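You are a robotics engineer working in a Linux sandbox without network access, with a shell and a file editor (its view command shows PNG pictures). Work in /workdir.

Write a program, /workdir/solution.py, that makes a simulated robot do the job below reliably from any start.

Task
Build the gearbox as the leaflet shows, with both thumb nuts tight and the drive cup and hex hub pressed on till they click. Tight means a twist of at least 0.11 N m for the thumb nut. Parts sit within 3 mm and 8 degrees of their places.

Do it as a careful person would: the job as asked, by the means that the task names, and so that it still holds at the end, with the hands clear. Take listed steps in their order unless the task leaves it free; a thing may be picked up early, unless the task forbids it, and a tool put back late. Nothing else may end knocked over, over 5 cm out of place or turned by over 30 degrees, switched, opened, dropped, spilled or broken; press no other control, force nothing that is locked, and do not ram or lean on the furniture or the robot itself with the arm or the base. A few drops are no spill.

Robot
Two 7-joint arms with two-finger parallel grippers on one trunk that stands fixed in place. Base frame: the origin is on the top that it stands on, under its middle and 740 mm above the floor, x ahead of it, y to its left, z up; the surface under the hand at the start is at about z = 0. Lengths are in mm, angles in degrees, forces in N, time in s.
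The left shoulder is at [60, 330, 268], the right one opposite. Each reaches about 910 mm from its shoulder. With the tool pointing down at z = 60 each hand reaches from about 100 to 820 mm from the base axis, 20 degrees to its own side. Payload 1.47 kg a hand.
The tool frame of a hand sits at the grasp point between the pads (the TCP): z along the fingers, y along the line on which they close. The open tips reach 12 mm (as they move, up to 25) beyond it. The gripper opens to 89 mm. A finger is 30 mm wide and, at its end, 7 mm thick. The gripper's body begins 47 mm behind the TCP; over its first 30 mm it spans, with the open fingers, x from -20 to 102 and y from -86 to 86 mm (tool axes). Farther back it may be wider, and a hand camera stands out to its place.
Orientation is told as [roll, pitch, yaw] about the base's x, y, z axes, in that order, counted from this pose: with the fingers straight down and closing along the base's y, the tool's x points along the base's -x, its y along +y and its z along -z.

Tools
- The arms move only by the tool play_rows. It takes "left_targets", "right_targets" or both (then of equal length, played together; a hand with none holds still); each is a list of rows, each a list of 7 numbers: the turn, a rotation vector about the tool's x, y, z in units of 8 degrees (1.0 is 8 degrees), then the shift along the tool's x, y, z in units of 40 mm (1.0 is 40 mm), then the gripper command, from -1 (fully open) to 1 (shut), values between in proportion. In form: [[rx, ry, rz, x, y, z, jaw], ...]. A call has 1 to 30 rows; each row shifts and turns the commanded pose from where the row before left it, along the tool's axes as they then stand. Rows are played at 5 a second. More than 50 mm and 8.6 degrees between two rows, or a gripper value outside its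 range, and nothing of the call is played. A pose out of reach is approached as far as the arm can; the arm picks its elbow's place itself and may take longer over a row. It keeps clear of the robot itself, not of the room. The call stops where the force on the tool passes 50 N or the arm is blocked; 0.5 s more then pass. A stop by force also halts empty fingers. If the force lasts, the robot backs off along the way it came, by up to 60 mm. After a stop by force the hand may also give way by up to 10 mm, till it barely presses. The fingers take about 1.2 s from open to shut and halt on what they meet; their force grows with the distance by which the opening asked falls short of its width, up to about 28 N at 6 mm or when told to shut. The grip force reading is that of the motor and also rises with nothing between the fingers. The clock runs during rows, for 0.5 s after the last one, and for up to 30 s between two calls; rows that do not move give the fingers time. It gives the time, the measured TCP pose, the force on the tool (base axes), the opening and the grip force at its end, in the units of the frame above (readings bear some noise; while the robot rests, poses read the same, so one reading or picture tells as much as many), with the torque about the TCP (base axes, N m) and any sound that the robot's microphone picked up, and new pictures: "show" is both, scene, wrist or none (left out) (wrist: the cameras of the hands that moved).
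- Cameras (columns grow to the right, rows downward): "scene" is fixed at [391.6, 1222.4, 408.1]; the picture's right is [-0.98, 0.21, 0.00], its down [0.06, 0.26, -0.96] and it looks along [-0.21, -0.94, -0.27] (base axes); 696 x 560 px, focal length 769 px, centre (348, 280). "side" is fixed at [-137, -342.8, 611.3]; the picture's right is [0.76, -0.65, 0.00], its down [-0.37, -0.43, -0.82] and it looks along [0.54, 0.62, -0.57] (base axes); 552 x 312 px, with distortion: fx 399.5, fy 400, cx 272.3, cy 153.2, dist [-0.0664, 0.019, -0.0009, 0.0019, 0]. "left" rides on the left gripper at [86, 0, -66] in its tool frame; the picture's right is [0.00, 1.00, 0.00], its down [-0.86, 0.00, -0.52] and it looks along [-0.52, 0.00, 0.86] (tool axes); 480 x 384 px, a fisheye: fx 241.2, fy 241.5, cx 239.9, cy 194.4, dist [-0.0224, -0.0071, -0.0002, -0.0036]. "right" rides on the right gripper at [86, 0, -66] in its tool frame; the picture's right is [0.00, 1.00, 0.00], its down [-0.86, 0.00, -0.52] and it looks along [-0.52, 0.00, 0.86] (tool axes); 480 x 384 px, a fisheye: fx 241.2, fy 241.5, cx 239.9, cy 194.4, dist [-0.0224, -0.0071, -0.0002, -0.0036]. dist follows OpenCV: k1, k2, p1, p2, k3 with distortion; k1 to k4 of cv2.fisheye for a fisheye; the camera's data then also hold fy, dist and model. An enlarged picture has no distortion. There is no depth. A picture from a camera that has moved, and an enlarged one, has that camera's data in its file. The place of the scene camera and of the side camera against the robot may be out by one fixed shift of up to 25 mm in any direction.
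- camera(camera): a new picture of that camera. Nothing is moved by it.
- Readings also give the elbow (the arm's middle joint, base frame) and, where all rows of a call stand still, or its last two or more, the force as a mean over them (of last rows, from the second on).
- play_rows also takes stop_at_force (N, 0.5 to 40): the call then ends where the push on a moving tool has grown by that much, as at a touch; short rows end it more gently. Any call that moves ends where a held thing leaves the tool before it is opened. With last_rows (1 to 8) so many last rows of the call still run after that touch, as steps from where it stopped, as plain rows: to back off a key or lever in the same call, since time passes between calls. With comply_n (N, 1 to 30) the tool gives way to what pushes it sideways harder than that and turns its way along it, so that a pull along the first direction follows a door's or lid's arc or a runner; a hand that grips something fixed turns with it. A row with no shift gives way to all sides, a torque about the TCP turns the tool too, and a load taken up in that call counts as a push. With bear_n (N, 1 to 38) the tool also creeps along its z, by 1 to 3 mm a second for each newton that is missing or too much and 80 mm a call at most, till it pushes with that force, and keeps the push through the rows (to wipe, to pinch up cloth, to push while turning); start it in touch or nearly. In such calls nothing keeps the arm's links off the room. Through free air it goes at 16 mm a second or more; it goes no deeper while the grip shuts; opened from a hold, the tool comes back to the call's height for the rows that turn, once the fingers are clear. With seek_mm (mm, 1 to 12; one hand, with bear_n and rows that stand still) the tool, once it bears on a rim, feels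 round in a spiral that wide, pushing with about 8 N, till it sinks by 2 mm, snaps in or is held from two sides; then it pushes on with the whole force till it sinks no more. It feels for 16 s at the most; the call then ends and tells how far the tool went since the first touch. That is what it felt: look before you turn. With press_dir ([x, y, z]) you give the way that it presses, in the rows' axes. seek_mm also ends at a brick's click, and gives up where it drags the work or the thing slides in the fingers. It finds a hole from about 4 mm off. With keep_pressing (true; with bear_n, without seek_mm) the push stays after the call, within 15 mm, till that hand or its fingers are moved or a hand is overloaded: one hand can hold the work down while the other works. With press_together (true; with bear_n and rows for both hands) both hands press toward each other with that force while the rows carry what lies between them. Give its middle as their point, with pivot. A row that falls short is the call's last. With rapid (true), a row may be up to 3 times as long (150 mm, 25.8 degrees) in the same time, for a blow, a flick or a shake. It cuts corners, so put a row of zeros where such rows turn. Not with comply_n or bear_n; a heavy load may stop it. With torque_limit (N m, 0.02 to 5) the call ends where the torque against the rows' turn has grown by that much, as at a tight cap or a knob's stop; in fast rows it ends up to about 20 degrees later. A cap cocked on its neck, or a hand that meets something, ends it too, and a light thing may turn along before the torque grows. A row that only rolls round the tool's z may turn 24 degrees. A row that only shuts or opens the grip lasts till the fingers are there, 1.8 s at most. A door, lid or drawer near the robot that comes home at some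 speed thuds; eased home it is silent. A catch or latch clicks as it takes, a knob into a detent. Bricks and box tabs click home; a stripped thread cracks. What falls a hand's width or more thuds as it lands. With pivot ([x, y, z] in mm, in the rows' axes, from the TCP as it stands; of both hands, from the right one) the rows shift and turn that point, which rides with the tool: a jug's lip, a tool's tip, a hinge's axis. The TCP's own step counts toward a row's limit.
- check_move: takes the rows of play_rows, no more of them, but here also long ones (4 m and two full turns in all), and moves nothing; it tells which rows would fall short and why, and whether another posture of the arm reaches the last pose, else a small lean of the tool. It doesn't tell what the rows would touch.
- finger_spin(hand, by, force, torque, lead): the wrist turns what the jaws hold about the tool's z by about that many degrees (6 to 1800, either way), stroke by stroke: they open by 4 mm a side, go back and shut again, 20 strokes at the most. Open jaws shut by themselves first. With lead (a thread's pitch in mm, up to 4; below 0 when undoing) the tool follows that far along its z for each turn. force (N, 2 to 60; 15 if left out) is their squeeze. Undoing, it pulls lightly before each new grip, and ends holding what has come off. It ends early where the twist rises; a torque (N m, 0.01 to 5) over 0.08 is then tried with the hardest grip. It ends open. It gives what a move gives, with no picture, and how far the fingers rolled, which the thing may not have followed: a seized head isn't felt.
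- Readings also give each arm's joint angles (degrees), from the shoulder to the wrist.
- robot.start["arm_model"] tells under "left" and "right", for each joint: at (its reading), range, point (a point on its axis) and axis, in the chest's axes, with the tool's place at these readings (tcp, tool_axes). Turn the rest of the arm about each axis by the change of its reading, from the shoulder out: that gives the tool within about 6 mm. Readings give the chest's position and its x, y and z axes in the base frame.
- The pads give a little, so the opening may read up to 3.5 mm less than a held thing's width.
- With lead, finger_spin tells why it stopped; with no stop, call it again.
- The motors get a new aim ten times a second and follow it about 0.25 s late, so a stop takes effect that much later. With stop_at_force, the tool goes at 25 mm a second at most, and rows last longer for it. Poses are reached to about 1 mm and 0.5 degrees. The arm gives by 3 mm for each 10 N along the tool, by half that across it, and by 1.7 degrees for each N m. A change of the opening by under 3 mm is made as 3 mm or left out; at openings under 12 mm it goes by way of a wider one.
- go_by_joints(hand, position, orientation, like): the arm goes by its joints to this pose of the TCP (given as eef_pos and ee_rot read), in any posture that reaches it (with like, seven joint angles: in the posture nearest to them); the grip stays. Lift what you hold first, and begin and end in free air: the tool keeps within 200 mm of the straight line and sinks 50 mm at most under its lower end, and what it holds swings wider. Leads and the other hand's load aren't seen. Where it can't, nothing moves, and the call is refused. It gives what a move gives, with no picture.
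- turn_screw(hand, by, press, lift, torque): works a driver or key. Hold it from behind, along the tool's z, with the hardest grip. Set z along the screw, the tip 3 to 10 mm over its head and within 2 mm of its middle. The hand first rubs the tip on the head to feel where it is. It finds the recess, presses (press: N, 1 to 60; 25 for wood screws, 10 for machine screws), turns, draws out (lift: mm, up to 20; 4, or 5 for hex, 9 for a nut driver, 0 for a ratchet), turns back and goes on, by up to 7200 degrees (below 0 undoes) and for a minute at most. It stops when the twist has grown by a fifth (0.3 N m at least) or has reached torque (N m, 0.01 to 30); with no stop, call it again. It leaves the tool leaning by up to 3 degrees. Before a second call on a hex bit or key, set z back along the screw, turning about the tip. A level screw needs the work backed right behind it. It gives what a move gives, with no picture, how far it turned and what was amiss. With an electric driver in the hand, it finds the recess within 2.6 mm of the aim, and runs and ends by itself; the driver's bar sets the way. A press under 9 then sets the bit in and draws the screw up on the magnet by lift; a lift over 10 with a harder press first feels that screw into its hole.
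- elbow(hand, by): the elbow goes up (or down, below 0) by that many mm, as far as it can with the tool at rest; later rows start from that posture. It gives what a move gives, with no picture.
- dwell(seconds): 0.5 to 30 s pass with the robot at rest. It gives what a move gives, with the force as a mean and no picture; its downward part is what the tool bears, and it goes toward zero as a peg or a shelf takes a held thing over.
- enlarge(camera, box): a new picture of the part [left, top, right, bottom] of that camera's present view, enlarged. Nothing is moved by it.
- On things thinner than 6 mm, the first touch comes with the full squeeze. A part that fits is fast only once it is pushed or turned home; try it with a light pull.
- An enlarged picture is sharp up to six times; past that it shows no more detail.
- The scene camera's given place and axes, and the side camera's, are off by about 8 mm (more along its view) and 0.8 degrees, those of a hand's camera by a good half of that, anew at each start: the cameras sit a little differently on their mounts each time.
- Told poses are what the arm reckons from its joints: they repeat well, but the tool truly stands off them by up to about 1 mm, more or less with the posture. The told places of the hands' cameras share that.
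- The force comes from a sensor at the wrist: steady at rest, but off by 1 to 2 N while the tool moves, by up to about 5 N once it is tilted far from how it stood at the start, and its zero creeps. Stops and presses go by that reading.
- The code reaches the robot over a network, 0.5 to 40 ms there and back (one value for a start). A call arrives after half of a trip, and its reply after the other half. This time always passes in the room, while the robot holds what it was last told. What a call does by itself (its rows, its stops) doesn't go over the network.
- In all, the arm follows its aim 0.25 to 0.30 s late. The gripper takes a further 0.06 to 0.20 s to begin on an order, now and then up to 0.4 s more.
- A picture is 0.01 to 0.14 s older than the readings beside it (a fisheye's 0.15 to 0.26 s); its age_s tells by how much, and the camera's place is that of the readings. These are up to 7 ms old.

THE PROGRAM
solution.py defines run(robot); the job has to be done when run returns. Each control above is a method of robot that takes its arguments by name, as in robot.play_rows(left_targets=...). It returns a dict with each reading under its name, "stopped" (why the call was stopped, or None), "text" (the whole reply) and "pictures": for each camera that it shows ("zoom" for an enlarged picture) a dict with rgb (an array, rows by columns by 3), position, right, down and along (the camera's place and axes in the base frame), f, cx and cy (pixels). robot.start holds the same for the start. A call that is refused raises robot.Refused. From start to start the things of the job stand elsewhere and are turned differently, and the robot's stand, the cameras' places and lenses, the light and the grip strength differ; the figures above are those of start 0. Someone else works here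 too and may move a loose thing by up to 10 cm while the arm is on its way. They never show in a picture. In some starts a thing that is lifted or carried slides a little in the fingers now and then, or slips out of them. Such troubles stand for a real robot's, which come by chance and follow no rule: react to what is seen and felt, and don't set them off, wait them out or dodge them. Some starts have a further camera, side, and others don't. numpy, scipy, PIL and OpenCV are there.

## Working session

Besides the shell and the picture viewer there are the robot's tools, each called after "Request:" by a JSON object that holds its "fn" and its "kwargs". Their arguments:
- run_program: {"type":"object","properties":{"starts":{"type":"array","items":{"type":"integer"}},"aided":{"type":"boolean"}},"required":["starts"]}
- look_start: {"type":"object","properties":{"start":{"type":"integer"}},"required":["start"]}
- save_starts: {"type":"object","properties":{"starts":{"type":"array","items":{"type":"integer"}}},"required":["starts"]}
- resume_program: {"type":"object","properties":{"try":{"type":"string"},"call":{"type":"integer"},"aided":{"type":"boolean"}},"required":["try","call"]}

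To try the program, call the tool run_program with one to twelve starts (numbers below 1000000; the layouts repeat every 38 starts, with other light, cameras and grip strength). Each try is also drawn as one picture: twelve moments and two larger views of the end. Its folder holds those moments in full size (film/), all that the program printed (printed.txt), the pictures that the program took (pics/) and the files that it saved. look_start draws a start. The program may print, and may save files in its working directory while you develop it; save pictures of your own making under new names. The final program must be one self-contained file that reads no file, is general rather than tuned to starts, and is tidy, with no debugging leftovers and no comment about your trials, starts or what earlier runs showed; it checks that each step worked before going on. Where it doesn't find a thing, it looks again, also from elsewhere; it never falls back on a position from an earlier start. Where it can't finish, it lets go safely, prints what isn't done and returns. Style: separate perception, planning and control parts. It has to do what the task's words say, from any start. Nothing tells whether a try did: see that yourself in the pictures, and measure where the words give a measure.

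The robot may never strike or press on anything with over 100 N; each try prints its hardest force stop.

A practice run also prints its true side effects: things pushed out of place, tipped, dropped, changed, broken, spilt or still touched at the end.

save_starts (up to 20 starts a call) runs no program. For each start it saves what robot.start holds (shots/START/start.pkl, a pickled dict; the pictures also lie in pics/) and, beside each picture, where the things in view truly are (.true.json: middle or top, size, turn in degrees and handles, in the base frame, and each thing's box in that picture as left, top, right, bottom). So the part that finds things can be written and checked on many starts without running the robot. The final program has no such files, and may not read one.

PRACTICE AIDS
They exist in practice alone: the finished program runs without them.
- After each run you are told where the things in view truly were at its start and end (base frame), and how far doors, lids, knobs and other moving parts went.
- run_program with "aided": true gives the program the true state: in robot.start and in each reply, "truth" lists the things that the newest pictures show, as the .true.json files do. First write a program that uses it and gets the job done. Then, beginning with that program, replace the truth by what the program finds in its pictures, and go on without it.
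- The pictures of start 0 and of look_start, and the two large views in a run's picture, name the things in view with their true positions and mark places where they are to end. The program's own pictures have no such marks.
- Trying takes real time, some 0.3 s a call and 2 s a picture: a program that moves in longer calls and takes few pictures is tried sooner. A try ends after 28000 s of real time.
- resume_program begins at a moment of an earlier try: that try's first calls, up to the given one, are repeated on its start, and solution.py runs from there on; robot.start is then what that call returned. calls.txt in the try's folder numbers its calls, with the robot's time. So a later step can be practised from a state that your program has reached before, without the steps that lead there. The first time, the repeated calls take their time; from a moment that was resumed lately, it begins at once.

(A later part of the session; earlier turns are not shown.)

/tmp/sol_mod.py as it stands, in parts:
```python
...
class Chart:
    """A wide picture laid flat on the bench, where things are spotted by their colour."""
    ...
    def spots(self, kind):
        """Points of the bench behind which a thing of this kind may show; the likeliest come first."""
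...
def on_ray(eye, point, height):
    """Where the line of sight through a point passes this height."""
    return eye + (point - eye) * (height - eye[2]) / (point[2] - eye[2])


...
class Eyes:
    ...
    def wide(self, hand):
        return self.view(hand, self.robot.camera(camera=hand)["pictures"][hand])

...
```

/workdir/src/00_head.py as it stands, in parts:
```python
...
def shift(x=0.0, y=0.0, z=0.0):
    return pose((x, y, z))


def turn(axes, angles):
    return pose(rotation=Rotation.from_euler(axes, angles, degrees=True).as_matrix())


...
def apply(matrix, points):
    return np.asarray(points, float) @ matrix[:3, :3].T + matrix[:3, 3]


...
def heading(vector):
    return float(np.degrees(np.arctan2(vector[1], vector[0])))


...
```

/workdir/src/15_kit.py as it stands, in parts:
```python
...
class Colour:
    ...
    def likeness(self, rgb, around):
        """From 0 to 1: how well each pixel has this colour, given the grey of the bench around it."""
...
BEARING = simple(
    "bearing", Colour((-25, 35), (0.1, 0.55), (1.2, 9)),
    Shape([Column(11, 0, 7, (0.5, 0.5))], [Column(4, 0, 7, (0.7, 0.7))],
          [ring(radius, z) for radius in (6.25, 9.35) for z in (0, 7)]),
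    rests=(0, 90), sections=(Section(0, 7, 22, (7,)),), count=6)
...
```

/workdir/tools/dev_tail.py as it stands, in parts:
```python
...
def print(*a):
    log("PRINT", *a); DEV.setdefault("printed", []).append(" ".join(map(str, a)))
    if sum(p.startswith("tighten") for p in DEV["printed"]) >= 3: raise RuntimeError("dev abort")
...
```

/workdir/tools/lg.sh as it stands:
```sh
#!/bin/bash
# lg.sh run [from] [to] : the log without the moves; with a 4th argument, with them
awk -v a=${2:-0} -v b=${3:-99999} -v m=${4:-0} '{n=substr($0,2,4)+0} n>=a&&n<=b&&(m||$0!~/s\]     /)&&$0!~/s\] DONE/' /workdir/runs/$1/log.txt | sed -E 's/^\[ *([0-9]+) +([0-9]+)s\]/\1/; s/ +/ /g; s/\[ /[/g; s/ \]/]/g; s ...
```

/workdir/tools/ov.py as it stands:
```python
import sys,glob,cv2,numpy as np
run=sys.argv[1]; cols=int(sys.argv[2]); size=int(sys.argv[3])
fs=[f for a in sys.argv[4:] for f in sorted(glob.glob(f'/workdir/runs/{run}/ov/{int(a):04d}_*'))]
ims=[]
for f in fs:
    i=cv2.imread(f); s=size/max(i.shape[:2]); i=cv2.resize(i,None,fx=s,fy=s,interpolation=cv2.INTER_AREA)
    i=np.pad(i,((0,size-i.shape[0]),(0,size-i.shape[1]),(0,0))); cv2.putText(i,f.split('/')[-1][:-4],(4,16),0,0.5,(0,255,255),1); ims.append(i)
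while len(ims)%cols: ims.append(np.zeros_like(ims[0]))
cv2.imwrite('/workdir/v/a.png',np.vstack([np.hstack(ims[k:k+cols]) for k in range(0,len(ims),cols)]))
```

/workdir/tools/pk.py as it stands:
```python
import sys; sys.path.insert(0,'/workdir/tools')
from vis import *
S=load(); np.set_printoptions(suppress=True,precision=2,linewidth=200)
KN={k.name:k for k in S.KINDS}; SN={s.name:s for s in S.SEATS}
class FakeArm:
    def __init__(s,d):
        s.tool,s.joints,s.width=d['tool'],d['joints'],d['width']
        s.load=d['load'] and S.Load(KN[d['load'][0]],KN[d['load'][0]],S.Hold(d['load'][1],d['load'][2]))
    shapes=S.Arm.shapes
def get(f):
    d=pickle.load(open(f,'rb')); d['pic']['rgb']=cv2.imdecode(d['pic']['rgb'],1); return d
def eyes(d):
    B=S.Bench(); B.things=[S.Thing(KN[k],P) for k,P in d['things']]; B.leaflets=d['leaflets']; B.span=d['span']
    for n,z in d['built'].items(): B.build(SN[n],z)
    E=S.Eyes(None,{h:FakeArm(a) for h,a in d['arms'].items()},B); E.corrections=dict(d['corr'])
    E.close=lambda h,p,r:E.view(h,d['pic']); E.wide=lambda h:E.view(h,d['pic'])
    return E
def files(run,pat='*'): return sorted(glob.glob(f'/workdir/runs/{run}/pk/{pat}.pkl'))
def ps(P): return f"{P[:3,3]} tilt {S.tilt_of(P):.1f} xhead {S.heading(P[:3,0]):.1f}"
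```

```bash
cd /workdir; grep -n "STEP fit the cover" runs/039_start141/log.txt; n=$(grep "STEP fit the cover" runs/039_start141/log.txt | cut -c2-5); tools/lg.sh 039_start141 $n $((n+45)) 1 | cut -c1-150; cat runs/039_start141/printed.txt | cut -c1-200
```

```text
255:[ 254   592s] STEP fit the cover
254 seated output gear 5.99 0.69 [-0.3 0.1 6.] t0.2
254 STEP fit the cover
255 play_ r 1 [392.2 39.5 144.2] [0.0 -0.1 134.9] w 69.7 F [0.1 0.1 -0.3] Tz 0.0 3s 
256 go_by r [443.3 -27.7 112.5] [-0.6 0.2 -149.7] w 69.7 F [0.0 0.0 0.] Tz -0.01 3s 
258 measure cover r 0.66 [454.4 -20.1 -0.1] t0.3 h-149.4 moved [-1.4 -0.6 -0.3]
258 close_on the cover right [441.3 -27.8 37.1] lean 0 cost 0.7
259 play_ r 17 {'saf': 5} [442.0 -27.6 36.3] [0.1 0.3 -149.2] w 69.7 F [0.1 0.0 -0.1] Tz -0.01 4s 
260 play_ r 1 [442.2 -27.5 36.7] [0.1 0.4 -149.2] w 57.6 F [0.2 0.1 -0.1] Tz -0.01 2s 
261 play_ r 6 [441.7 -27.6 111.8] [0.1 0.4 -149.2] w 57.6 F [0.1 0.1 -0.8] Tz -0.01 2s 
262 play_ r 2 [448.0 -66.9 110.8] [0.1 0.3 -149.7] w 57.6 F [0.1 0.0 -0.9] Tz -0.02 2s 
264 play_ r 15 {'saf': 4} [448.2 -67.4 43.7] [0.1 0.3 -149.7] w 57.6 F [0.2 0.0 -1.1] Tz 0.0 4s 
265 play_ r 5 {'saf': 3} [448.2 -67.1 37.1] [0.1 0.3 -149.7] w 57.6 F [-0.3 -0.1 0.8] Tz 0.0 2s stopped in row 5 (right hand): FORCE; the 
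266 play_ r 1 [448.1 -67.2 37.] [0.1 0.3 -149.7] w 64.8 F [0.1 0.1 -0.2] Tz 0.0 2s 
267 play_ r 6 [448.6 -67.0 112.1] [0.1 0.3 -149.7] w 64.8 F [0.0 0.1 -0.3] Tz -0.02 1s 
268 play_ r 1 [448.6 -67.0 111.9] [0.1 0.3 -149.7] w 69.7 F [0.0 0.1 -0.3] Tz -0.01 3s 
269 measure cover r 0.65 [461.3 -60.0 0.2] t0.6 h-149.7 moved [0.9 -0.2 -0.1]
269 close_on the cover right [448.0 -67.7 37.3] lean 1 cost 0.3
270 play_ r 17 {'saf': 5} [448.8 -67.4 36.8] [0.1 0.3 -149.7] w 69.7 F [0.3 0.3 -0.1] Tz -0.02 4s 
271 play_ r 1 [448.6 -67.5 36.7] [0.2 0.3 -149.7] w 57.6 F [0.3 0.2 0.5] Tz -0.01 2s 
272 play_ r 6 [449.1 -67.4 111.7] [0.2 0.3 -149.7] w 57.6 F [0.0 0.1 -0.9] Tz -0.02 2s 
273 play_ r 15 {'saf': 4} [448.1 -67.2 43.8] [-0.1 -0.1 -150.2] w 57.6 F [0.1 -0.1 -0.6] Tz -0.01 5s 
274 play_ r 5 {'saf': 3} [448.1 -67.3 36.6] [0.1 -0.2 -150.2] w 57.6 F [-0.2 -0.3 0.5] Tz -0.03 2s stopped in row 5 (right hand): FORCE; the 
275 play_ r 1 [448.4 -67.0 36.5] [0.1 -0.2 -150.2] w 64.8 F [0.0 0.0 0.] Tz -0.02 2s 
276 play_ r 6 [448.6 -66.7 111.6] [0.2 -0.2 -150.2] w 64.8 F [0.1 0.0 -0.2] Tz -0.01 1s 
277 play_ r 1 [448.5 -66.7 111.4] [0.2 -0.2 -150.2] w 69.7 F [0.0 0.2 -0.3] Tz -0.01 3s 
278 measure cover r 0.65 [461.2 -60.4 -0.3] t0.2 h-150.2 moved [0.6 -0.4 -0.2]
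278 close_on the cover right [448.1 -67.9 36.9] lean 0 cost 0.3
279 play_ r 17 {'saf': 5} [448.3 -67.3 36.4] [0.2 -0.2 -150.2] w 69.7 F [-0.2 -0.2 0.] Tz -0.02 4s 
280 play_ r 1 [447.9 -66.9 37.] [-0.1 -0.1 -150.2] w 58.0 F [0.1 0.1 0.] Tz -0.02 2s 
281 play_ r 6 [448.7 -67.1 111.6] [-0.1 -0.1 -150.2] w 58.0 F [0.0 0.0 -0.8] Tz -0.02 2s 
282 play_ r 1 [447.5 -66.2 112.] [-0.4 -0.5 -149.7] w 58.0 F [0.1 0.0 -0.8] Tz -0.02 2s 
284 play_ r 15 {'saf': 4} [446.8 -66.0 44.9] [-0.4 -0.5 -149.7] w 58.0 F [-0.1 0.1 -0.8] Tz -0.01 4s 
285 play_ r 5 {'saf': 3} [447.1 -65.9 37.] [-0.2 -0.3 -149.7] w 58.0 F [0.0 -0.3 0.4] Tz -0.02 3s stopped in row 5 (right hand): FORCE; the 
286 play_ r 1 [447.1 -65.8 37.] [-0.2 -0.3 -149.7] w 64.8 F [-0.2 0.0 -0.3] Tz -0.02 1s 
287 play_ r 6 [446.3 -65.6 111.7] [-0.2 -0.3 -149.7] w 64.8 F [-0.1 0.1 -0.4] Tz -0.02 1s 
288 play_ r 1 [446.2 -65.6 111.6] [-0.2 -0.3 -149.7] w 69.7 F [0.1 0.1 -0.3] Tz -0.02 3s 
289 play_ r 1 [447.6 -67.1 111.5] [-0.2 -0.3 -149.7] w 69.7 F [0.0 0.1 -0.3] Tz -0.02 1s 
291 measure cover r 0.66 [460.5 -58.4 0.3] t0.5 h-149.6 moved [0.3 0.9 0.6]
291 close_on the cover right [447.2 -66.0 37.4] lean 0 cost 0.3
292 play_ r 17 {'saf': 5} [446.9 -66.0 36.6] [0.1 0.1 -149.7] w 69.7 F [0.1 0.0 -0.3] Tz -0.02 5s 
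293 play_ r 1 [447.7 -66.1 37.1] [0.1 0.1 -149.7] w 57.6 F [-0.2 0.0 0.1] Tz -0.02 2s 
294 play_ r 6 [447.3 -65.4 112.] [0.1 0.1 -149.7] w 57.6 F [0.1 0.0 -0.9] Tz -0.01 2s 
295 play_ r 1 [448.0 -66.7 111.6] [0.2 -0.6 -150.2] w 57.6 F [0.0 0.4 -0.8] Tz -0.02 2s 
297 play_ r 15 {'saf': 4} [447.3 -67.5 44.2] [0.2 -0.7 -150.2] w 57.6 F [0.0 0.1 -0.5] Tz -0.02 4s 
298 play_ r 5 {'saf': 3} [447.7 -67.1 37.1] [0.1 -0.4 -150.2] w 57.6 F [-0.3 0.1 0.5] Tz -0.02 3s stopped in row 5 (right hand): FORCE; the 
299 play_ r 1 [447.7 -67.1 37.] [0.1 -0.4 -150.2] w 64.8 F [0.0 0.1 -0.1] Tz -0.02 1s 
987s 399 calls; 0 troubles; Not done: fit the cover; fit the IN thumb nut; tighten the IN thumb nut; fit the OUT thumb nut; tighten the OU
```

```bash
cd /workdir && grep PRINT runs/039_start118/log.txt | cut -c1-120 | head -12; n=$(grep "STEP fit the OUT bearing in the base" runs/039_start118/log.txt | cut -c2-5); tools/lg.sh 039_start118 $((n-22)) $((n+40)) 1 | cut -c1-150; grep calibration runs/039_start118/log.txt | cut -c1-150
```

```text
[ 136   329s] PRINT the OUT bearing in the base did not go in
[ 143   348s] PRINT fit the OUT bearing in the base: the bearing left the fingers
[ 144   349s] PRINT fit the OUT bearing in the base: stopped in row 1 (right hand): the held thing left the tool; the co
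[ 197   532s] PRINT the OUT bearing in the base did not go in
[ 223   592s] PRINT the OUT bearing in the base did not go in
[ 251   655s] PRINT the OUT bearing in the base did not go in
[ 273   705s] PRINT the OUT bearing in the base did not go in
[ 294   753s] PRINT the OUT bearing in the base did not go in
[ 325   817s] PRINT the OUT bearing in the base did not go in
[ 347   861s] PRINT the OUT bearing in the base did not go in
[ 368   913s] PRINT the OUT bearing in the base did not go in
[ 395   972s] PRINT the OUT bearing in the base did not go in
94 play_ l 4 {'saf': 4.0} [385.0 -91.2 35.7] [-0.3 0.2 74.8] w 21.1 F [-0.2 -0.5 0.7] Tz 0.01 3s stopped in row 4 (left hand): FORCE; the c 
94 lower IN bearing in the base True foot 8.3
95 play_ l 1 [385.0 -91.3 35.7] [-0.3 -0.3 74.8] w 29.5 F [-0.3 -0.7 0.4] Tz 0.0 1s 
96 play_ l 6 [385.2 -91.5 110.4] [0.0 -0.1 74.8] w 29.5 F [-0.1 -0.4 0.4] Tz 0.0 1s 
97 measure base l 0.68 [411.6 -74.1 0.3] t0.3 h30.4 moved [0.3 0.8 0.2]
98 seated IN bearing in the base 4.47 0.83 [0.0 0.0 4.5] t0.1
98 STEP fit the middle bearing in the base
99 play_ l 1 [385.2 -91.5 110.3] [0.0 -0.2 74.8] w 33.6 F [-0.2 -0.4 0.6] Tz 0.0 1s 
100 go_by l [138.2 98.1 115.6] [0.4 0.1 89.9] w 33.6 F [-0.2 -0.5 0.6] Tz 0.0 3s 
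102 measure bearing rack l 0.71 [150.3 142.0 0.6] t0.5 h102.4 moved [-0.5 -0.3 0.3]
103 measure bearing l 0.79 [138.9 96.8 13.] t0.1 h-9.2 moved [0.3 -1.3 -0.]
103 close_on the bearing left [138.9 96.8 40.9] lean 0 cost 1.7
104 play_ l 17 {'saf': 5} [138.9 97.2 41.] [0.1 -0.1 90.] w 33.6 F [-0.2 -0.5 0.7] Tz 0.0 3s 
105 play_ l 1 [138.9 97.3 41.] [0.1 -0.1 90.] w 21.6 F [0.0 -0.5 0.9] Tz 0.0 2s 
106 play_ l 6 [138.7 97.0 115.3] [0.1 -0.1 89.9] w 21.6 F [0.0 -0.5 0.1] Tz -0.01 2s 
107 go_by l [411.7 -75.2 113.1] [-0.3 0.3 -135.] w 21.6 F [-0.2 -0.3 0.2] Tz -0.01 5s 
109 load bearing 0.80 raw/used [0.1 -0.6 0.4] [0.0 -0.3 0.4] 0.3
110 measure base l 0.65 [412.1 -73.7 0.1] t0.2 h30.2 moved [0.5 0.3 -0.2]
111 play_ l 16 {'saf': 4.0} [412.1 -74.6 41.5] [0.3 0.1 -135.1] w 21.6 F [-0.3 -0.5 0.4] Tz -0.01 6s 
112 play_ l 4 {'saf': 4.0} [412.2 -74.9 35.6] [0.3 0.2 -135.1] w 21.6 F [-0.1 -0.2 0.9] Tz 0.0 3s stopped in row 4 (left hand): FORCE; the c 
112 lower middle bearing in the base True foot 7.2
113 play_ l 1 [412.2 -74.9 35.5] [0.3 0.2 -135.1] w 29.5 F [-0.3 -0.4 0.4] Tz 0.0 1s 
114 play_ l 6 [412.5 -74.2 110.2] [0.3 0.1 -135.1] w 29.5 F [-0.2 -0.6 0.3] Tz -0.01 1s 
115 measure base l 0.66 [412.3 -73.6 0.1] t0.2 h30.4 moved [0.2 0.1 -0.]
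116 seated middle bearing in the base 5.45 0.85 [0.0 -0.2 5.4] t0.5
116 STEP fit the OUT bearing in the base
117 play_ r 1 [313.1 -542.4 349.5] [-0.1 0.1 140.1] w 34.0 F [-0.2 0.1 -0.2] Tz 0.01 2s 
118 go_by l [510.9 374.9 254.] [0.1 0.0 -127.6] w 29.5 F [-0.4 -0.7 0.3] Tz 0.0 2s 
119 go_by l [225.2 615.7 350.] [0.0 0.1 -119.9] w 29.5 F [-0.1 -0.3 0.3] Tz -0.01 2s 
121 go_by r [468.2 -195.0 247.7] [0.2 0.1 -110.1] w 34.0 F [0.0 -0.1 -0.1] Tz 0.0 4s 
122 go_by r [170.3 146.9 115.3] [-0.1 -0.2 -0.1] w 34.0 F [0.2 0.2 0.1] Tz 0.01 2s 
124 measure bearing rack r 0.74 [150.4 144.2 0.7] t0.3 h101.5 moved [0.1 2.2 0.1]
125 measure bearing r 0.84 [171.0 147.9 12.9] t0.1 h-14.3 moved [-0.5 -0.0 -0.1]
125 close_on the bearing right [171.1 147.9 40.8] lean 0 cost 2.4
126 play_ r 17 {'saf': 5} [171.6 147.8 40.9] [-0.1 0.2 -0.1] w 34.0 F [-0.1 0.0 -0.2] Tz 0.0 4s 
127 play_ r 1 [171.6 147.8 40.8] [-0.1 0.2 -0.1] w 21.6 F [-0.2 0.0 -0.2] Tz -0.01 2s 
128 play_ r 6 [170.9 148.0 115.4] [0.2 0.2 -0.1] w 21.6 F [0.2 -0.1 -0.3] Tz 0.01 3s 
129 go_by r [439.1 -58.2 112.4] [0.0 -0.2 -135.] w 21.6 F [-0.1 0.0 -0.4] Tz 0.0 4s 
131 load bearing 0.80 raw/used [-0.8 -0.5 -0.5] [-0.1 -0.3 -1.2] 0.2
132 measure base r 0.64 [411.9 -74.2 0.1] t0.1 h30.4 moved [-0.4 -0.6 0.]
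133 play_ r 16 {'saf': 4.0} [438.7 -58.3 39.7] [-0.3 0.2 -134.9] w 21.6 F [0.1 -0.1 -0.3] Tz 0.0 6s 
134 play_ r 4 {'saf': 4.0} [439.3 -58.2 35.7] [-0.3 0.2 -134.9] w 21.6 F [0.0 -0.1 0.3] Tz 0.0 4s stopped in row 4 (right hand): FORCE; the 
135 play_ r 2 {'saf': 6.0} [438.7 -58.8 35.8] [0.2 0.4 -135.4] w 21.6 F [-0.3 -0.2 0.6] Tz 0.01 4s stopped in row 2 (right hand): FORCE; the 
136 play_ r 2 {'saf': 8.0} [439.4 -58.4 35.8] [-0.3 0.5 -134.9] w 21.6 F [-1.6 -1.3 6.5] Tz -0.01 3s 
136 lower OUT bearing in the base False foot 9.1
136 PRINT the OUT bearing in the base did not go in
137 play_ r 6 [438.4 -59.3 111.8] [-0.5 0.6 -134.9] w 21.6 F [0.1 0.1 -0.4] Tz 0.0 3s 
138 go_by r [437.9 -58.3 112.1] [0.0 0.6 -164.9] w 21.6 F [0.2 -0.1 -0.6] Tz 0.01 2s 
140 load bearing 0.77 raw/used [-0.3 -0.1 0.6] [-0.0 -0.0 0.3] 0.6
141 measure base r 0.64 [410.6 -74.5 0.1] t0.1 h30.9 moved [-1.3 -0.3 0.]
142 play_ r 16 {'saf': 4.0} [436.6 -58.8 39.8] [-0.4 0.0 -165.] w 1.5 F [0.2 -0.2 0.2] Tz 0.0 7s 
143 PRINT fit the OUT bearing in the base: the bearing left the fingers
144 play_ r 3 [436.5 -58.4 41.] [-0.4 0.0 -165.] w 0.0 F [0.0 -0.2 -0.3] Tz 0.01 1s stopped in row 1 (right hand): the held thing left the tool
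144 PRINT fit the OUT bearing in the base: stopped in row 1 (right hand): the held thing left the tool
145 go_by r [199.3 -117.0 276.6] [0.1 0.2 -120.1] w 0.0 F [0.4 -0.4 -0.2] Tz 0.0 3s 
148 identify bearing r [94.6 -242.5] 0.12 - cpu 1
149 identify bearing r [434.2 -380.3] 0.11 - cpu 1
150 identify bearing r [79.1 -31.] 0.05 - cpu 1
151 identify bearing r [379.8 -267.7] 0.06 - cpu 1
152 go_by r [348.1 -287.8 315.8] [-0.1 0.2 -169.9] w 0.0 F [0.1 -0.1 -0.1] Tz 0.01 3s 
153 go_by r [312.6 -542.5 350.2] [-0.1 -0.1 140.1] w 0.0 F [0.1 0.2 -0.3] Tz 0.0 2s 
155 go_by l [306.1 347.6 302.7] [7.6 -4.7 -110.2] w 29.5 F [-0.3 -0.4 0.2] Tz 0.01 2s 
156 go_by l [174.5 166.9 226.2] [0.1 -17.8 -100.1] w 29.5 F [-0.2 -0.5 0.1] Tz 0.01 2s 
[  24    56s] calibration [1.3, 2.03, 8.42, 0.04, 0.15, -0.01] [411.4 -74.7   0. ] t0.0 h30.6 miss 1.2
[  24    56s] calibration [1.29, 2.0, 8.45, 0.04, 0.15, -0.01] [411.4 -74.7   0. ] t0.0 h30.6 miss 1.2
[  24    56s] calibration [1.29, 2.0, 8.45, 0.04, 0.15, -0.01] [411.4 -74.7   0. ] t0.0 h30.6 miss 1.2
[  36    87s] calibration [3.75, -0.86, 7.3, 0.08, 0.12, -0.0] [411.1 -74.8   0. ] t0.0 h30.4 miss 1.0
[  36    88s] calibration [3.77, -0.87, 7.33, 0.08, 0.12, 0.0] [411.1 -74.8   0. ] t0.0 h30.4 miss 1.0
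[  36    88s] calibration [3.77, -0.87, 7.33, 0.08, 0.12, 0.0] [411.1 -74.8   0. ] t0.0 h30.4 miss 1.0
```

```bash
cd /workdir && tools/lg.sh 039_start118 156 230 1 | grep -v "go_by" | cut -c1-150 | head -70; python tools/ov.py 039_start118 4 360 131 132 140 141 193 222 250 272
```

```text
159 identify bearing l [257.4 -220.] 0.07 - cpu 5
160 identify bearing l [78.6 31.9] 0.05 - cpu 5
161 identify bearing l [78.6 -25.8] 0.06 - cpu 5
162 identify bearing l [128.5 -239.2] 0.06 - cpu 5
166 identify bearing l [222.5 -209.] 0.08 - cpu 5
167 identify bearing l [253.2 -216.7] 0.09 - cpu 6
168 identify bearing l [170.6 -207.1] 0.06 - cpu 5
169 identify bearing l [399.4 385.1] 0.33 - cpu 5
176 identify bearing r [220.5 -198.1] 0.64 [242.8 -210.5 25.8] t110.2 h-103.7 cpu 5
177 play_ l 1 [225.3 615.7 350.] [0.1 -0.1 -120.1] w 33.6 F [-0.3 -0.2 0.6] Tz -0.01 5s 
183 measure bearing rack l 0.81 [151.2 142.5 0.3] t0.4 h101.6 moved [0.7 -1.7 -0.4]
184 measure bearing l 0.81 [130.7 138.2 13.] t0.0 h-15.8 moved [0.7 -1.2 -0.]
184 close_on the bearing left [130.8 138.1 44.1] lean 30 cost 1.5
185 play_ l 17 {'saf': 5} [130.2 138.6 44.] [-0.2 -30.0 135.1] w 33.6 F [0.5 0.5 1.6] Tz 0.05 5s 
186 play_ l 1 [130.3 138.6 43.9] [-0.2 -29.9 135.1] w 22.0 F [0.4 0.5 1.6] Tz 0.05 2s 
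187 play_ l 6 [130.0 138.8 118.6] [-0.2 -30.0 135.1] w 22.0 F [0.7 0.3 1.1] Tz 0.07 3s 
190 load bearing 0.73 raw/used [1.3 0.3 0.6] [0.8 0.2 1.2] 0.4
191 measure base l 0.67 [405.2 -67.4 -0.5] t0.4 h37.0 moved [-5.4 7.1 -0.6]
192 measure base l 0.67 [405.0 -67.4 -0.2] t0.2 h36.8 moved [-0.3 0.1 0.3]
193 play_ l 3 [431.0 -48.3 116.7] [-0.4 -29.7 15.3] w 22.0 F [-0.3 -0.6 0.1] Tz 0.03 2s 
194 play_ l 16 {'saf': 4.0} [431.0 -49.2 44.] [-0.5 -29.8 15.3] w 22.0 F [-0.6 -0.4 0.2] Tz 0.02 5s 
195 play_ l 4 {'saf': 4.0} [431.0 -49.2 43.2] [-0.5 -29.8 15.3] w 22.0 F [-0.3 -0.8 0.7] Tz 0.04 2s stopped in row 3 (left hand): FORCE; the c 
196 play_ l 3 {'saf': 6.0} [431.1 -49.5 43.2] [-0.3 -29.4 15.1] w 22.0 F [-0.5 -0.7 0.8] Tz 0.04 3s stopped in row 3 (left hand): FORCE; the c 
197 play_ l 3 {'saf': 8.0} [431.3 -49.2 43.2] [-0.6 -29.6 15.3] w 22.0 F [-0.5 -0.3 0.9] Tz 0.02 4s stopped in row 3 (left hand): FORCE; the c 
197 lower OUT bearing in the base False foot 10.8
197 PRINT the OUT bearing in the base did not go in
198 play_ l 6 [430.4 -48.5 117.3] [-0.6 -29.6 15.4] w 21.6 F [-0.3 -0.5 -0.1] Tz 0.02 4s 
201 load bearing 0.57 raw/used [-0.2 0.4 0.1] [-0.0 0.3 -0.1] 0.6
202 measure base l 0.71 [405.3 -67.8 0.3] t0.3 h37.0 moved [0.3 -0.5 0.5]
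205 load bearing 0.63 raw/used [-0.2 0.3 -0.2] [-0.1 0.2 -0.2] 0.6
206 measure base l 0.70 [405.6 -67.9 0.2] t0.3 h37.3 moved [0.4 -0.1 -0.]
207 play_ l 3 [431.6 -48.2 117.6] [0.4 -29.6 89.8] w 21.6 F [0.5 0.0 1.] Tz 0.05 2s 
208 play_ l 16 {'saf': 4.0} [430.9 -48.7 44.7] [0.4 -29.7 89.7] w 21.6 F [0.4 0.2 1.] Tz 0.03 5s 
209 play_ l 4 {'saf': 4.0} [430.8 -48.7 43.5] [0.4 -29.7 89.7] w 21.6 F [0.5 0.2 1.6] Tz 0.05 2s stopped in row 3 (left hand): FORCE; the c 
210 play_ l 3 {'saf': 6.0} [430.8 -48.6 43.1] [0.4 -29.7 89.7] w 21.1 F [0.3 0.3 1.] Tz 0.04 3s stopped in row 3 (left hand): FORCE; the c 
211 play_ l 3 {'saf': 8.0} [431.1 -48.8 43.] [0.4 -29.7 89.7] w 21.1 F [0.3 0.5 1.5] Tz 0.03 3s stopped in row 3 (left hand): FORCE; the c 
212 play_ l 1 [432.3 -48.1 44.9] [0.5 -29.7 90.2] w 21.1 F [0.3 0.1 0.7] Tz 0.03 2s 
213 play_ l 4 {'saf': 4.0} [432.6 -48.5 43.] [0.5 -29.7 90.2] w 21.1 F [0.4 0.6 1.4] Tz 0.04 2s stopped in row 4 (left hand): FORCE; the c 
214 play_ l 3 {'saf': 6.0} [432.9 -48.4 42.9] [0.5 -29.7 89.7] w 21.1 F [0.4 0.2 1.7] Tz 0.03 3s stopped in row 3 (left hand): FORCE; the c 
215 play_ l 1 [431.3 -46.7 44.8] [0.5 -29.7 89.7] w 21.1 F [0.4 0.3 1.] Tz 0.05 1s 
216 play_ l 4 {'saf': 4.0} [431.5 -47.3 42.9] [0.5 -29.7 89.7] w 21.1 F [0.5 0.5 1.5] Tz 0.06 2s stopped in row 4 (left hand): FORCE; the c 
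217 play_ l 3 {'saf': 6.0} [431.1 -46.8 42.9] [0.5 -29.7 89.7] w 21.1 F [0.4 0.5 1.7] Tz 0.04 4s stopped in row 3 (left hand): FORCE; the c 
218 play_ l 1 [429.6 -47.5 45.] [0.5 -29.7 89.7] w 21.1 F [0.3 0.3 0.7] Tz 0.04 1s 
219 play_ l 4 {'saf': 4.0} [429.9 -48.0 42.8] [0.5 -29.7 89.7] w 21.1 F [0.6 0.3 1.4] Tz 0.06 3s stopped in row 4 (left hand): FORCE; the c 
220 play_ l 3 {'saf': 6.0} [430.2 -48.4 42.8] [0.5 -29.7 89.7] w 21.1 F [0.3 0.3 1.4] Tz 0.04 3s stopped in row 3 (left hand): FORCE; the c 
221 play_ l 1 [431.3 -48.9 44.6] [0.5 -29.7 89.7] w 21.1 F [0.4 0.3 0.6] Tz 0.05 1s 
222 play_ l 4 {'saf': 4.0} [431.4 -49.0 42.7] [0.5 -29.7 89.7] w 21.1 F [0.3 0.0 1.2] Tz 0.03 2s stopped in row 3 (left hand): FORCE; the c 
223 play_ l 3 {'saf': 6.0} [431.5 -49.5 42.7] [0.5 -29.7 89.7] w 21.1 F [0.1 0.1 1.4] Tz 0.03 3s stopped in row 3 (left hand): FORCE; the c 
223 lower OUT bearing in the base False foot 10.7
223 PRINT the OUT bearing in the base did not go in
224 play_ l 6 [430.9 -47.9 117.3] [0.5 -29.8 90.2] w 21.1 F [0.4 0.3 0.7] Tz 0.04 2s 
227 load bearing 0.80 raw/used [0.3 0.2 -0.4] [0.0 0.1 -0.] 1.0
228 measure base l 0.71 [407.0 -69.8 0.3] t0.6 h36.6 moved [1.4 -1.9 0.]
229 play_ l 3 [434.2 -51.2 117.1] [1.1 -28.9 59.5] w 21.1 F [0.0 -0.1 0.5] Tz 0.01 2s 
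230 play_ l 16 {'saf': 4.0} [434.1 -51.1 45.] [1.1 -29.0 59.5] w 21.1 F [-0.1 0.0 0.5] Tz 0.0 5s 
```

View /workdir/v/a.png

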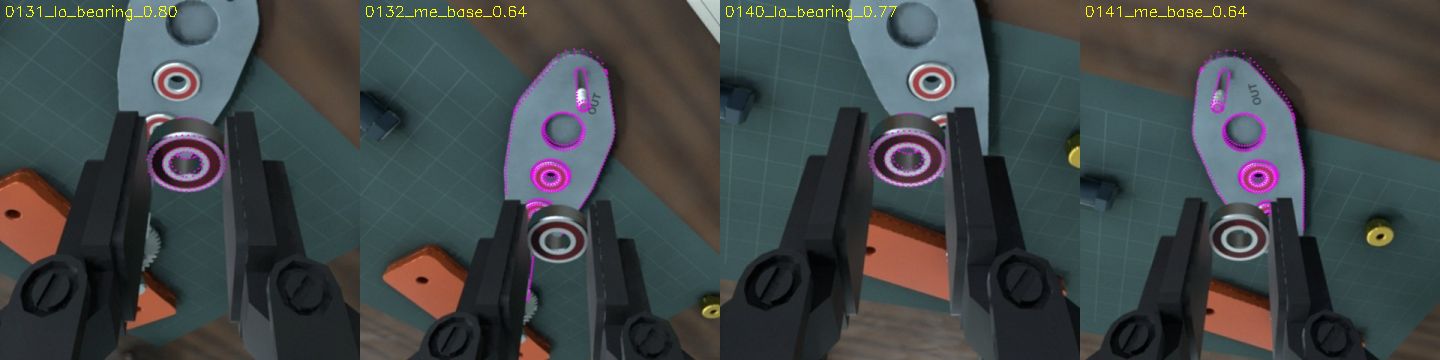

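```bash
cd /workdir && python tools/ov.py 039_start118 3 480 147 176 191 202 206 228; ls runs/039_start118/ov | sed -n '50,85p' | tr '\n' ' '
```

```text
0110_me_base_0.65.jpg 0115_me_base_0.66.jpg 0116_se_bearing_0.85.jpg 0124_me_bearing_rack_0.74.jpg 0125_me_bearing_0.84.jpg 0131_lo_bearing_0.80.jpg 0132_me_base_0.64.jpg 0140_lo_bearing_0.77.jpg 0141_me_base_0.64.jpg 0147_wide_right.jpg 0148_id_bearing_0.12.jpg 0149_id_bearing_0.11.jpg 0150_id_bearing_0.05.jpg 0151_id_bearing_0.06.jpg 0158_wide_left.jpg 0159_id_bearing_0.07.jpg 0160_id_bearing_0.05.jpg 0161_id_bearing_0.06.jpg 0162_id_bearing_0.06.jpg 0165_wide_left.jpg 0166_id_bearing_0.08.jpg 0167_id_bearing_0.09.jpg 0168_id_bearing_0.06.jpg 0169_id_bearing_0.33.jpg 0175_wide_right.jpg 0176_id_bearing_0.64.jpg 0183_me_bearing_rack_0.81.jpg 0184_me_bearing_0.81.jpg 0190_lo_bearing_0.73.jpg 0191_me_base_0.67.jpg 0192_me_base_0.67.jpg 0201_lo_bearing_0.57.jpg 0202_me_base_0.71.jpg 0205_lo_bearing_0.63.jpg 0206_me_base_0.70.jpg 0227_lo_bearing_0.80.jpg 
```

View /workdir/v/a.png

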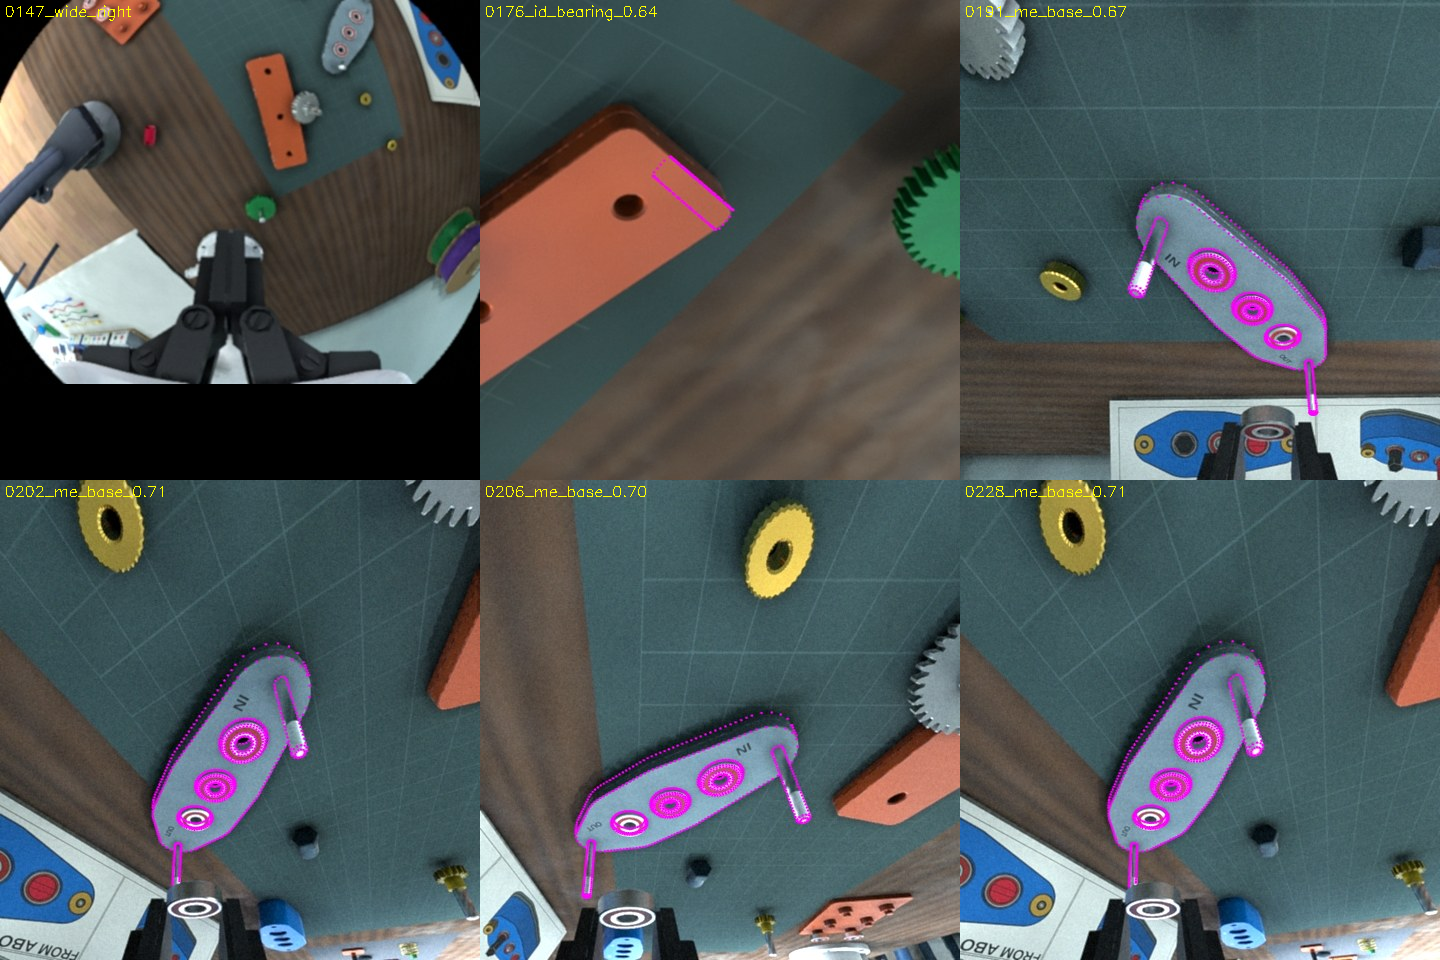

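```bash
cd /workdir && grep -h "lower .*bearing in the base" runs/0{27,28,29,30,31,32,33,34,38,39}_*/log.txt 2>/dev/null | grep -v "False foot 1[01]" | awk '{print $(NF-2), $NF}' | sort | uniq -c | awk '{printf "%s:%s(%s) ", $2,$3,$1}'; echo; grep -h "lower .*bearing in the cover" runs/0{27,28,29,30,31,32,33,34,38,39}_*/log.txt 2>/dev/null | awk '{print $(NF-2), $NF}' | sort | uniq -c | awk '{printf "%s:%s(%s) ", $2,$3,$1}'; echo; cat tools/why.py; python - <<'E'
import sys; sys.path.insert(0,'tools')
from pk import *
d=get(files('039_start141','0269*')[0]); 
for k,P in d['things']: print(k,ps(P))
print([l[:3,3] for l in d['leaflets']],[S.heading(l[:3,0]) for l in d['leaflets']],d['span'])
E
```

```text
False:12.0(1) False:12.1(2) False:12.7(1) False:8.9(1) False:9.1(1) False:9.3(1) False:9.7(1) True:4.5(1) True:5.6(1) True:6.0(1) True:6.3(1) True:6.9(1) True:7.0(2) True:7.2(2) True:7.3(1) True:7.5(2) True:7.6(1) True:7.7(2) True:7.9(3) True:8.0(1) True:8.1(2) True:8.2(2) True:8.3(3) True:8.4(3) True:8.5(2) True:8.6(2) True:8.7(2) 
False:58.7(1) True:38.8(1) True:39.2(1) True:39.6(1) True:39.8(1) True:39.9(2) True:40.2(2) True:40.5(1) True:40.6(3) True:40.7(1) True:40.9(1) True:41.1(1) True:41.2(2) True:41.3(3) True:41.4(4) True:41.5(1) 
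"""why.py layout kindname [tilts]: what stops the takes of a part."""
import sys; sys.path.insert(0,'/workdir/tools')
from mock import *
from collections import Counter
n=int(sys.argv[1]); np.random.seed(n); R,J,W,log=make(n); P=J.planner; J.attempt(*J.steps[0])
def name(o):
    for t in J.bench.things:
        if t.pose is o.pose: return t.kind.name
    if o.shape is S.LEAFLET: return 'leaflet'
    if o.shape is S.ARM_STAND: return 'stand'
    if o.shape is S.STAND_GUARD: return 'guard'
    if o in S.TRUNK: return 'trunk'
    return type(o.shape).__name__+(str(np.round(o.shape.middle).astype(int)) if isinstance(o.shape,S.Block) else '')
def why(hand,tools,width,opening,obs):
    out=Counter(); balls=S.hand_balls(opening,width); K=J.arms[hand].kinematics
    names=['top']+[name(o) for o in obs]
    for T in tools:
        if S.leans_of(T[None])[0]>S.MOST_TILT: continue
        L=S.leeway(balls.at(np.array([S.shift(z=l)@T for l in (0,7,16,30,50,S.LIFT)])),obs).min(axis=1)
        if L.min()<1: out[f'hand:{names[L.argmin()]}']+=1; continue
        q,ok=K.solve(T[None])
        if not ok[0]: out[f'ik j{np.argmin(np.minimum(q[0]-K.low,K.high-q[0]))+1}' if K.slack(q)[0]<12 else 'far']+=1; continue
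        A=P.arm_leeway(hand,q,balls.at(T[None]),obs)[:,0]
        if A.min()<1: out['arm:'+(['top']+[name(o) for o in obs if o is not K.stand]+['own'])[A.argmin()]]+=1; continue
        s=P.stops(hand,T[None],width,opening,obs); out[f'ok{s[0].cost:.0f}' if s else 'above']+=1
    return dict(out)
if __name__=='__main__':
  for t in [t for t in J.bench.things if sys.argv[2] in t.kind.name and t.kind.sections][:int(sys.argv[3]) if len(sys.argv)>3 else 1]:
    print(t.kind.name,t.pose[:3,3],'tilt',S.tilt_of(t.pose),'axis',t.pose[:3,2],'leaflets',[l[:2,3] for l in J.bench.leaflets],'base',J.bench.base.pose[:2,3])
    tot={}
    for h in S.holds_of(t.kind):
        tools=S.turns_of(t.kind,t.pose)@h.tool; lean=round(S.leans_of(tools).min()/15)*15
        for hand in S.HANDS:
            if lean<=60: tot.setdefault((lean,hand[0]),Counter()).update(why(hand,tools,h.width,h.width+7,P.obstacles(hand)))
    for k in sorted(tot): print(k,dict(tot[k]))
gear rack [ 245.58 -454.03   -0.04] tilt 0.9 xhead 90.1
bearing rack [256.13 -57.48   0.08] tilt 0.4 xhead 70.9
drive cup [ 392.65 -115.81    7.87] tilt 90.2 xhead -27.2
thumb nut [ 394.47 -292.95   -0.02] tilt 0.1 xhead 0.0
thumb nut [ 230.05 -329.9    -0.02] tilt 0.2 xhead 0.0
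hex hub [ 160.72 -359.33    7.96] tilt 88.2 xhead -178.7
bearing [ 263.25 -102.46   13.  ] tilt 0.0 xhead 0.0
bearing [237.37 -48.93  12.99] tilt 0.1 xhead 0.0
bearing [223.61 -88.63  12.98] tilt 0.1 xhead 0.0
base [362.3   39.22   0.11] tilt 0.2 xhead -0.0
cover [460.38 -59.82   0.28] tilt 0.2 xhead -149.9
[array([523.35, 435.4 ,   0.  ]), array([ 512.17, -360.15,    0.  ])] [0.3155173439856447, -4.616343252110462] (np.float64(-576.3241656706805), np.float64(-9.169779295818365))
```

```bash
cd /workdir && python - <<'E'
import sys; sys.path.insert(0,'tools')
from pk import *
ims=[]
for n in ('0147','0158','0165','0175'):
    d=get(files('039_start118',n+'*')[0]); E=eyes(d); C=S.Chart(E.wide(d['hand'])); B=E.bench.base.pose
    base=S.shift(405.2,-67.4)@S.turn('z',37)
    P=S.on_ray(C.eye,S.apply(base,(31.25,0,12)),0)
    i,j=np.unravel_index(np.linalg.norm(C.points-P,axis=2).argmin(),C.points.shape[:2])
    sp=C.spots(S.BEARING); k=np.linalg.norm(sp-P,axis=1); print(n,len(sp),k.argmin(),k.min().round(1),'eye',C.eye)
    row=[C.rgb[i-45:i+45,j-45:j+45]/255]
    for w in (14,60):
        around=cv2.medianBlur(C.rgb.mean(axis=2).astype(np.uint8),2*w+1)
        L=(C.seen*S.BEARING.colour.likeness(C.rgb,around)).astype(np.float32); r=5.5
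        patch=cv2.GaussianBlur(L,(0,0),.55*r)-cv2.GaussianBlur(L,(0,0),1.4*r)
        peaks=(patch==S.ndimage.maximum_filter(patch,12))&(patch>0.06); print('  ',w,'around',around[i,j],'patch',patch[i-3:i+4,j-3:j+4].max().round(2),'rank',(patch[peaks]>patch[i-3:i+4,j-3:j+4].max()).sum())
        row.append(np.dstack([L[i-45:i+45,j-45:j+45]]*3))
    ims.append(np.vstack(row))
cv2.imwrite('v/a.png',cv2.resize(np.hstack(ims)[...,::-1]*255,None,fx=3,fy=3,interpolation=0))
E
```

```text
0147 168 156 3.5 eye [244.12 -46.53 335.78]
   14 around 110 patch 0.07 rank 156
   60 around 62 patch 0.35 rank 2
0158 89 81 37.6 eye [191.93 260.7  258.58]
   14 around 91 patch -0.0 rank 89
   60 around 51 patch 0.26 rank 8
0165 145 133 66.0 eye [433.19 162.09 258.7 ]
   14 around 97 patch 0.03 rank 145
   60 around 56 patch 0.19 rank 20
0175 186 38 52.1 eye [ 497.53 -397.94  336.27]
   14 around 115 patch -0.0 rank 186
   60 around 59 patch -0.0 rank 167[ WARN:0@0.734] global loadsave.cpp:1063 imwrite_ Unsupported depth image for selected encoder is fallbacked to CV_8U.
```

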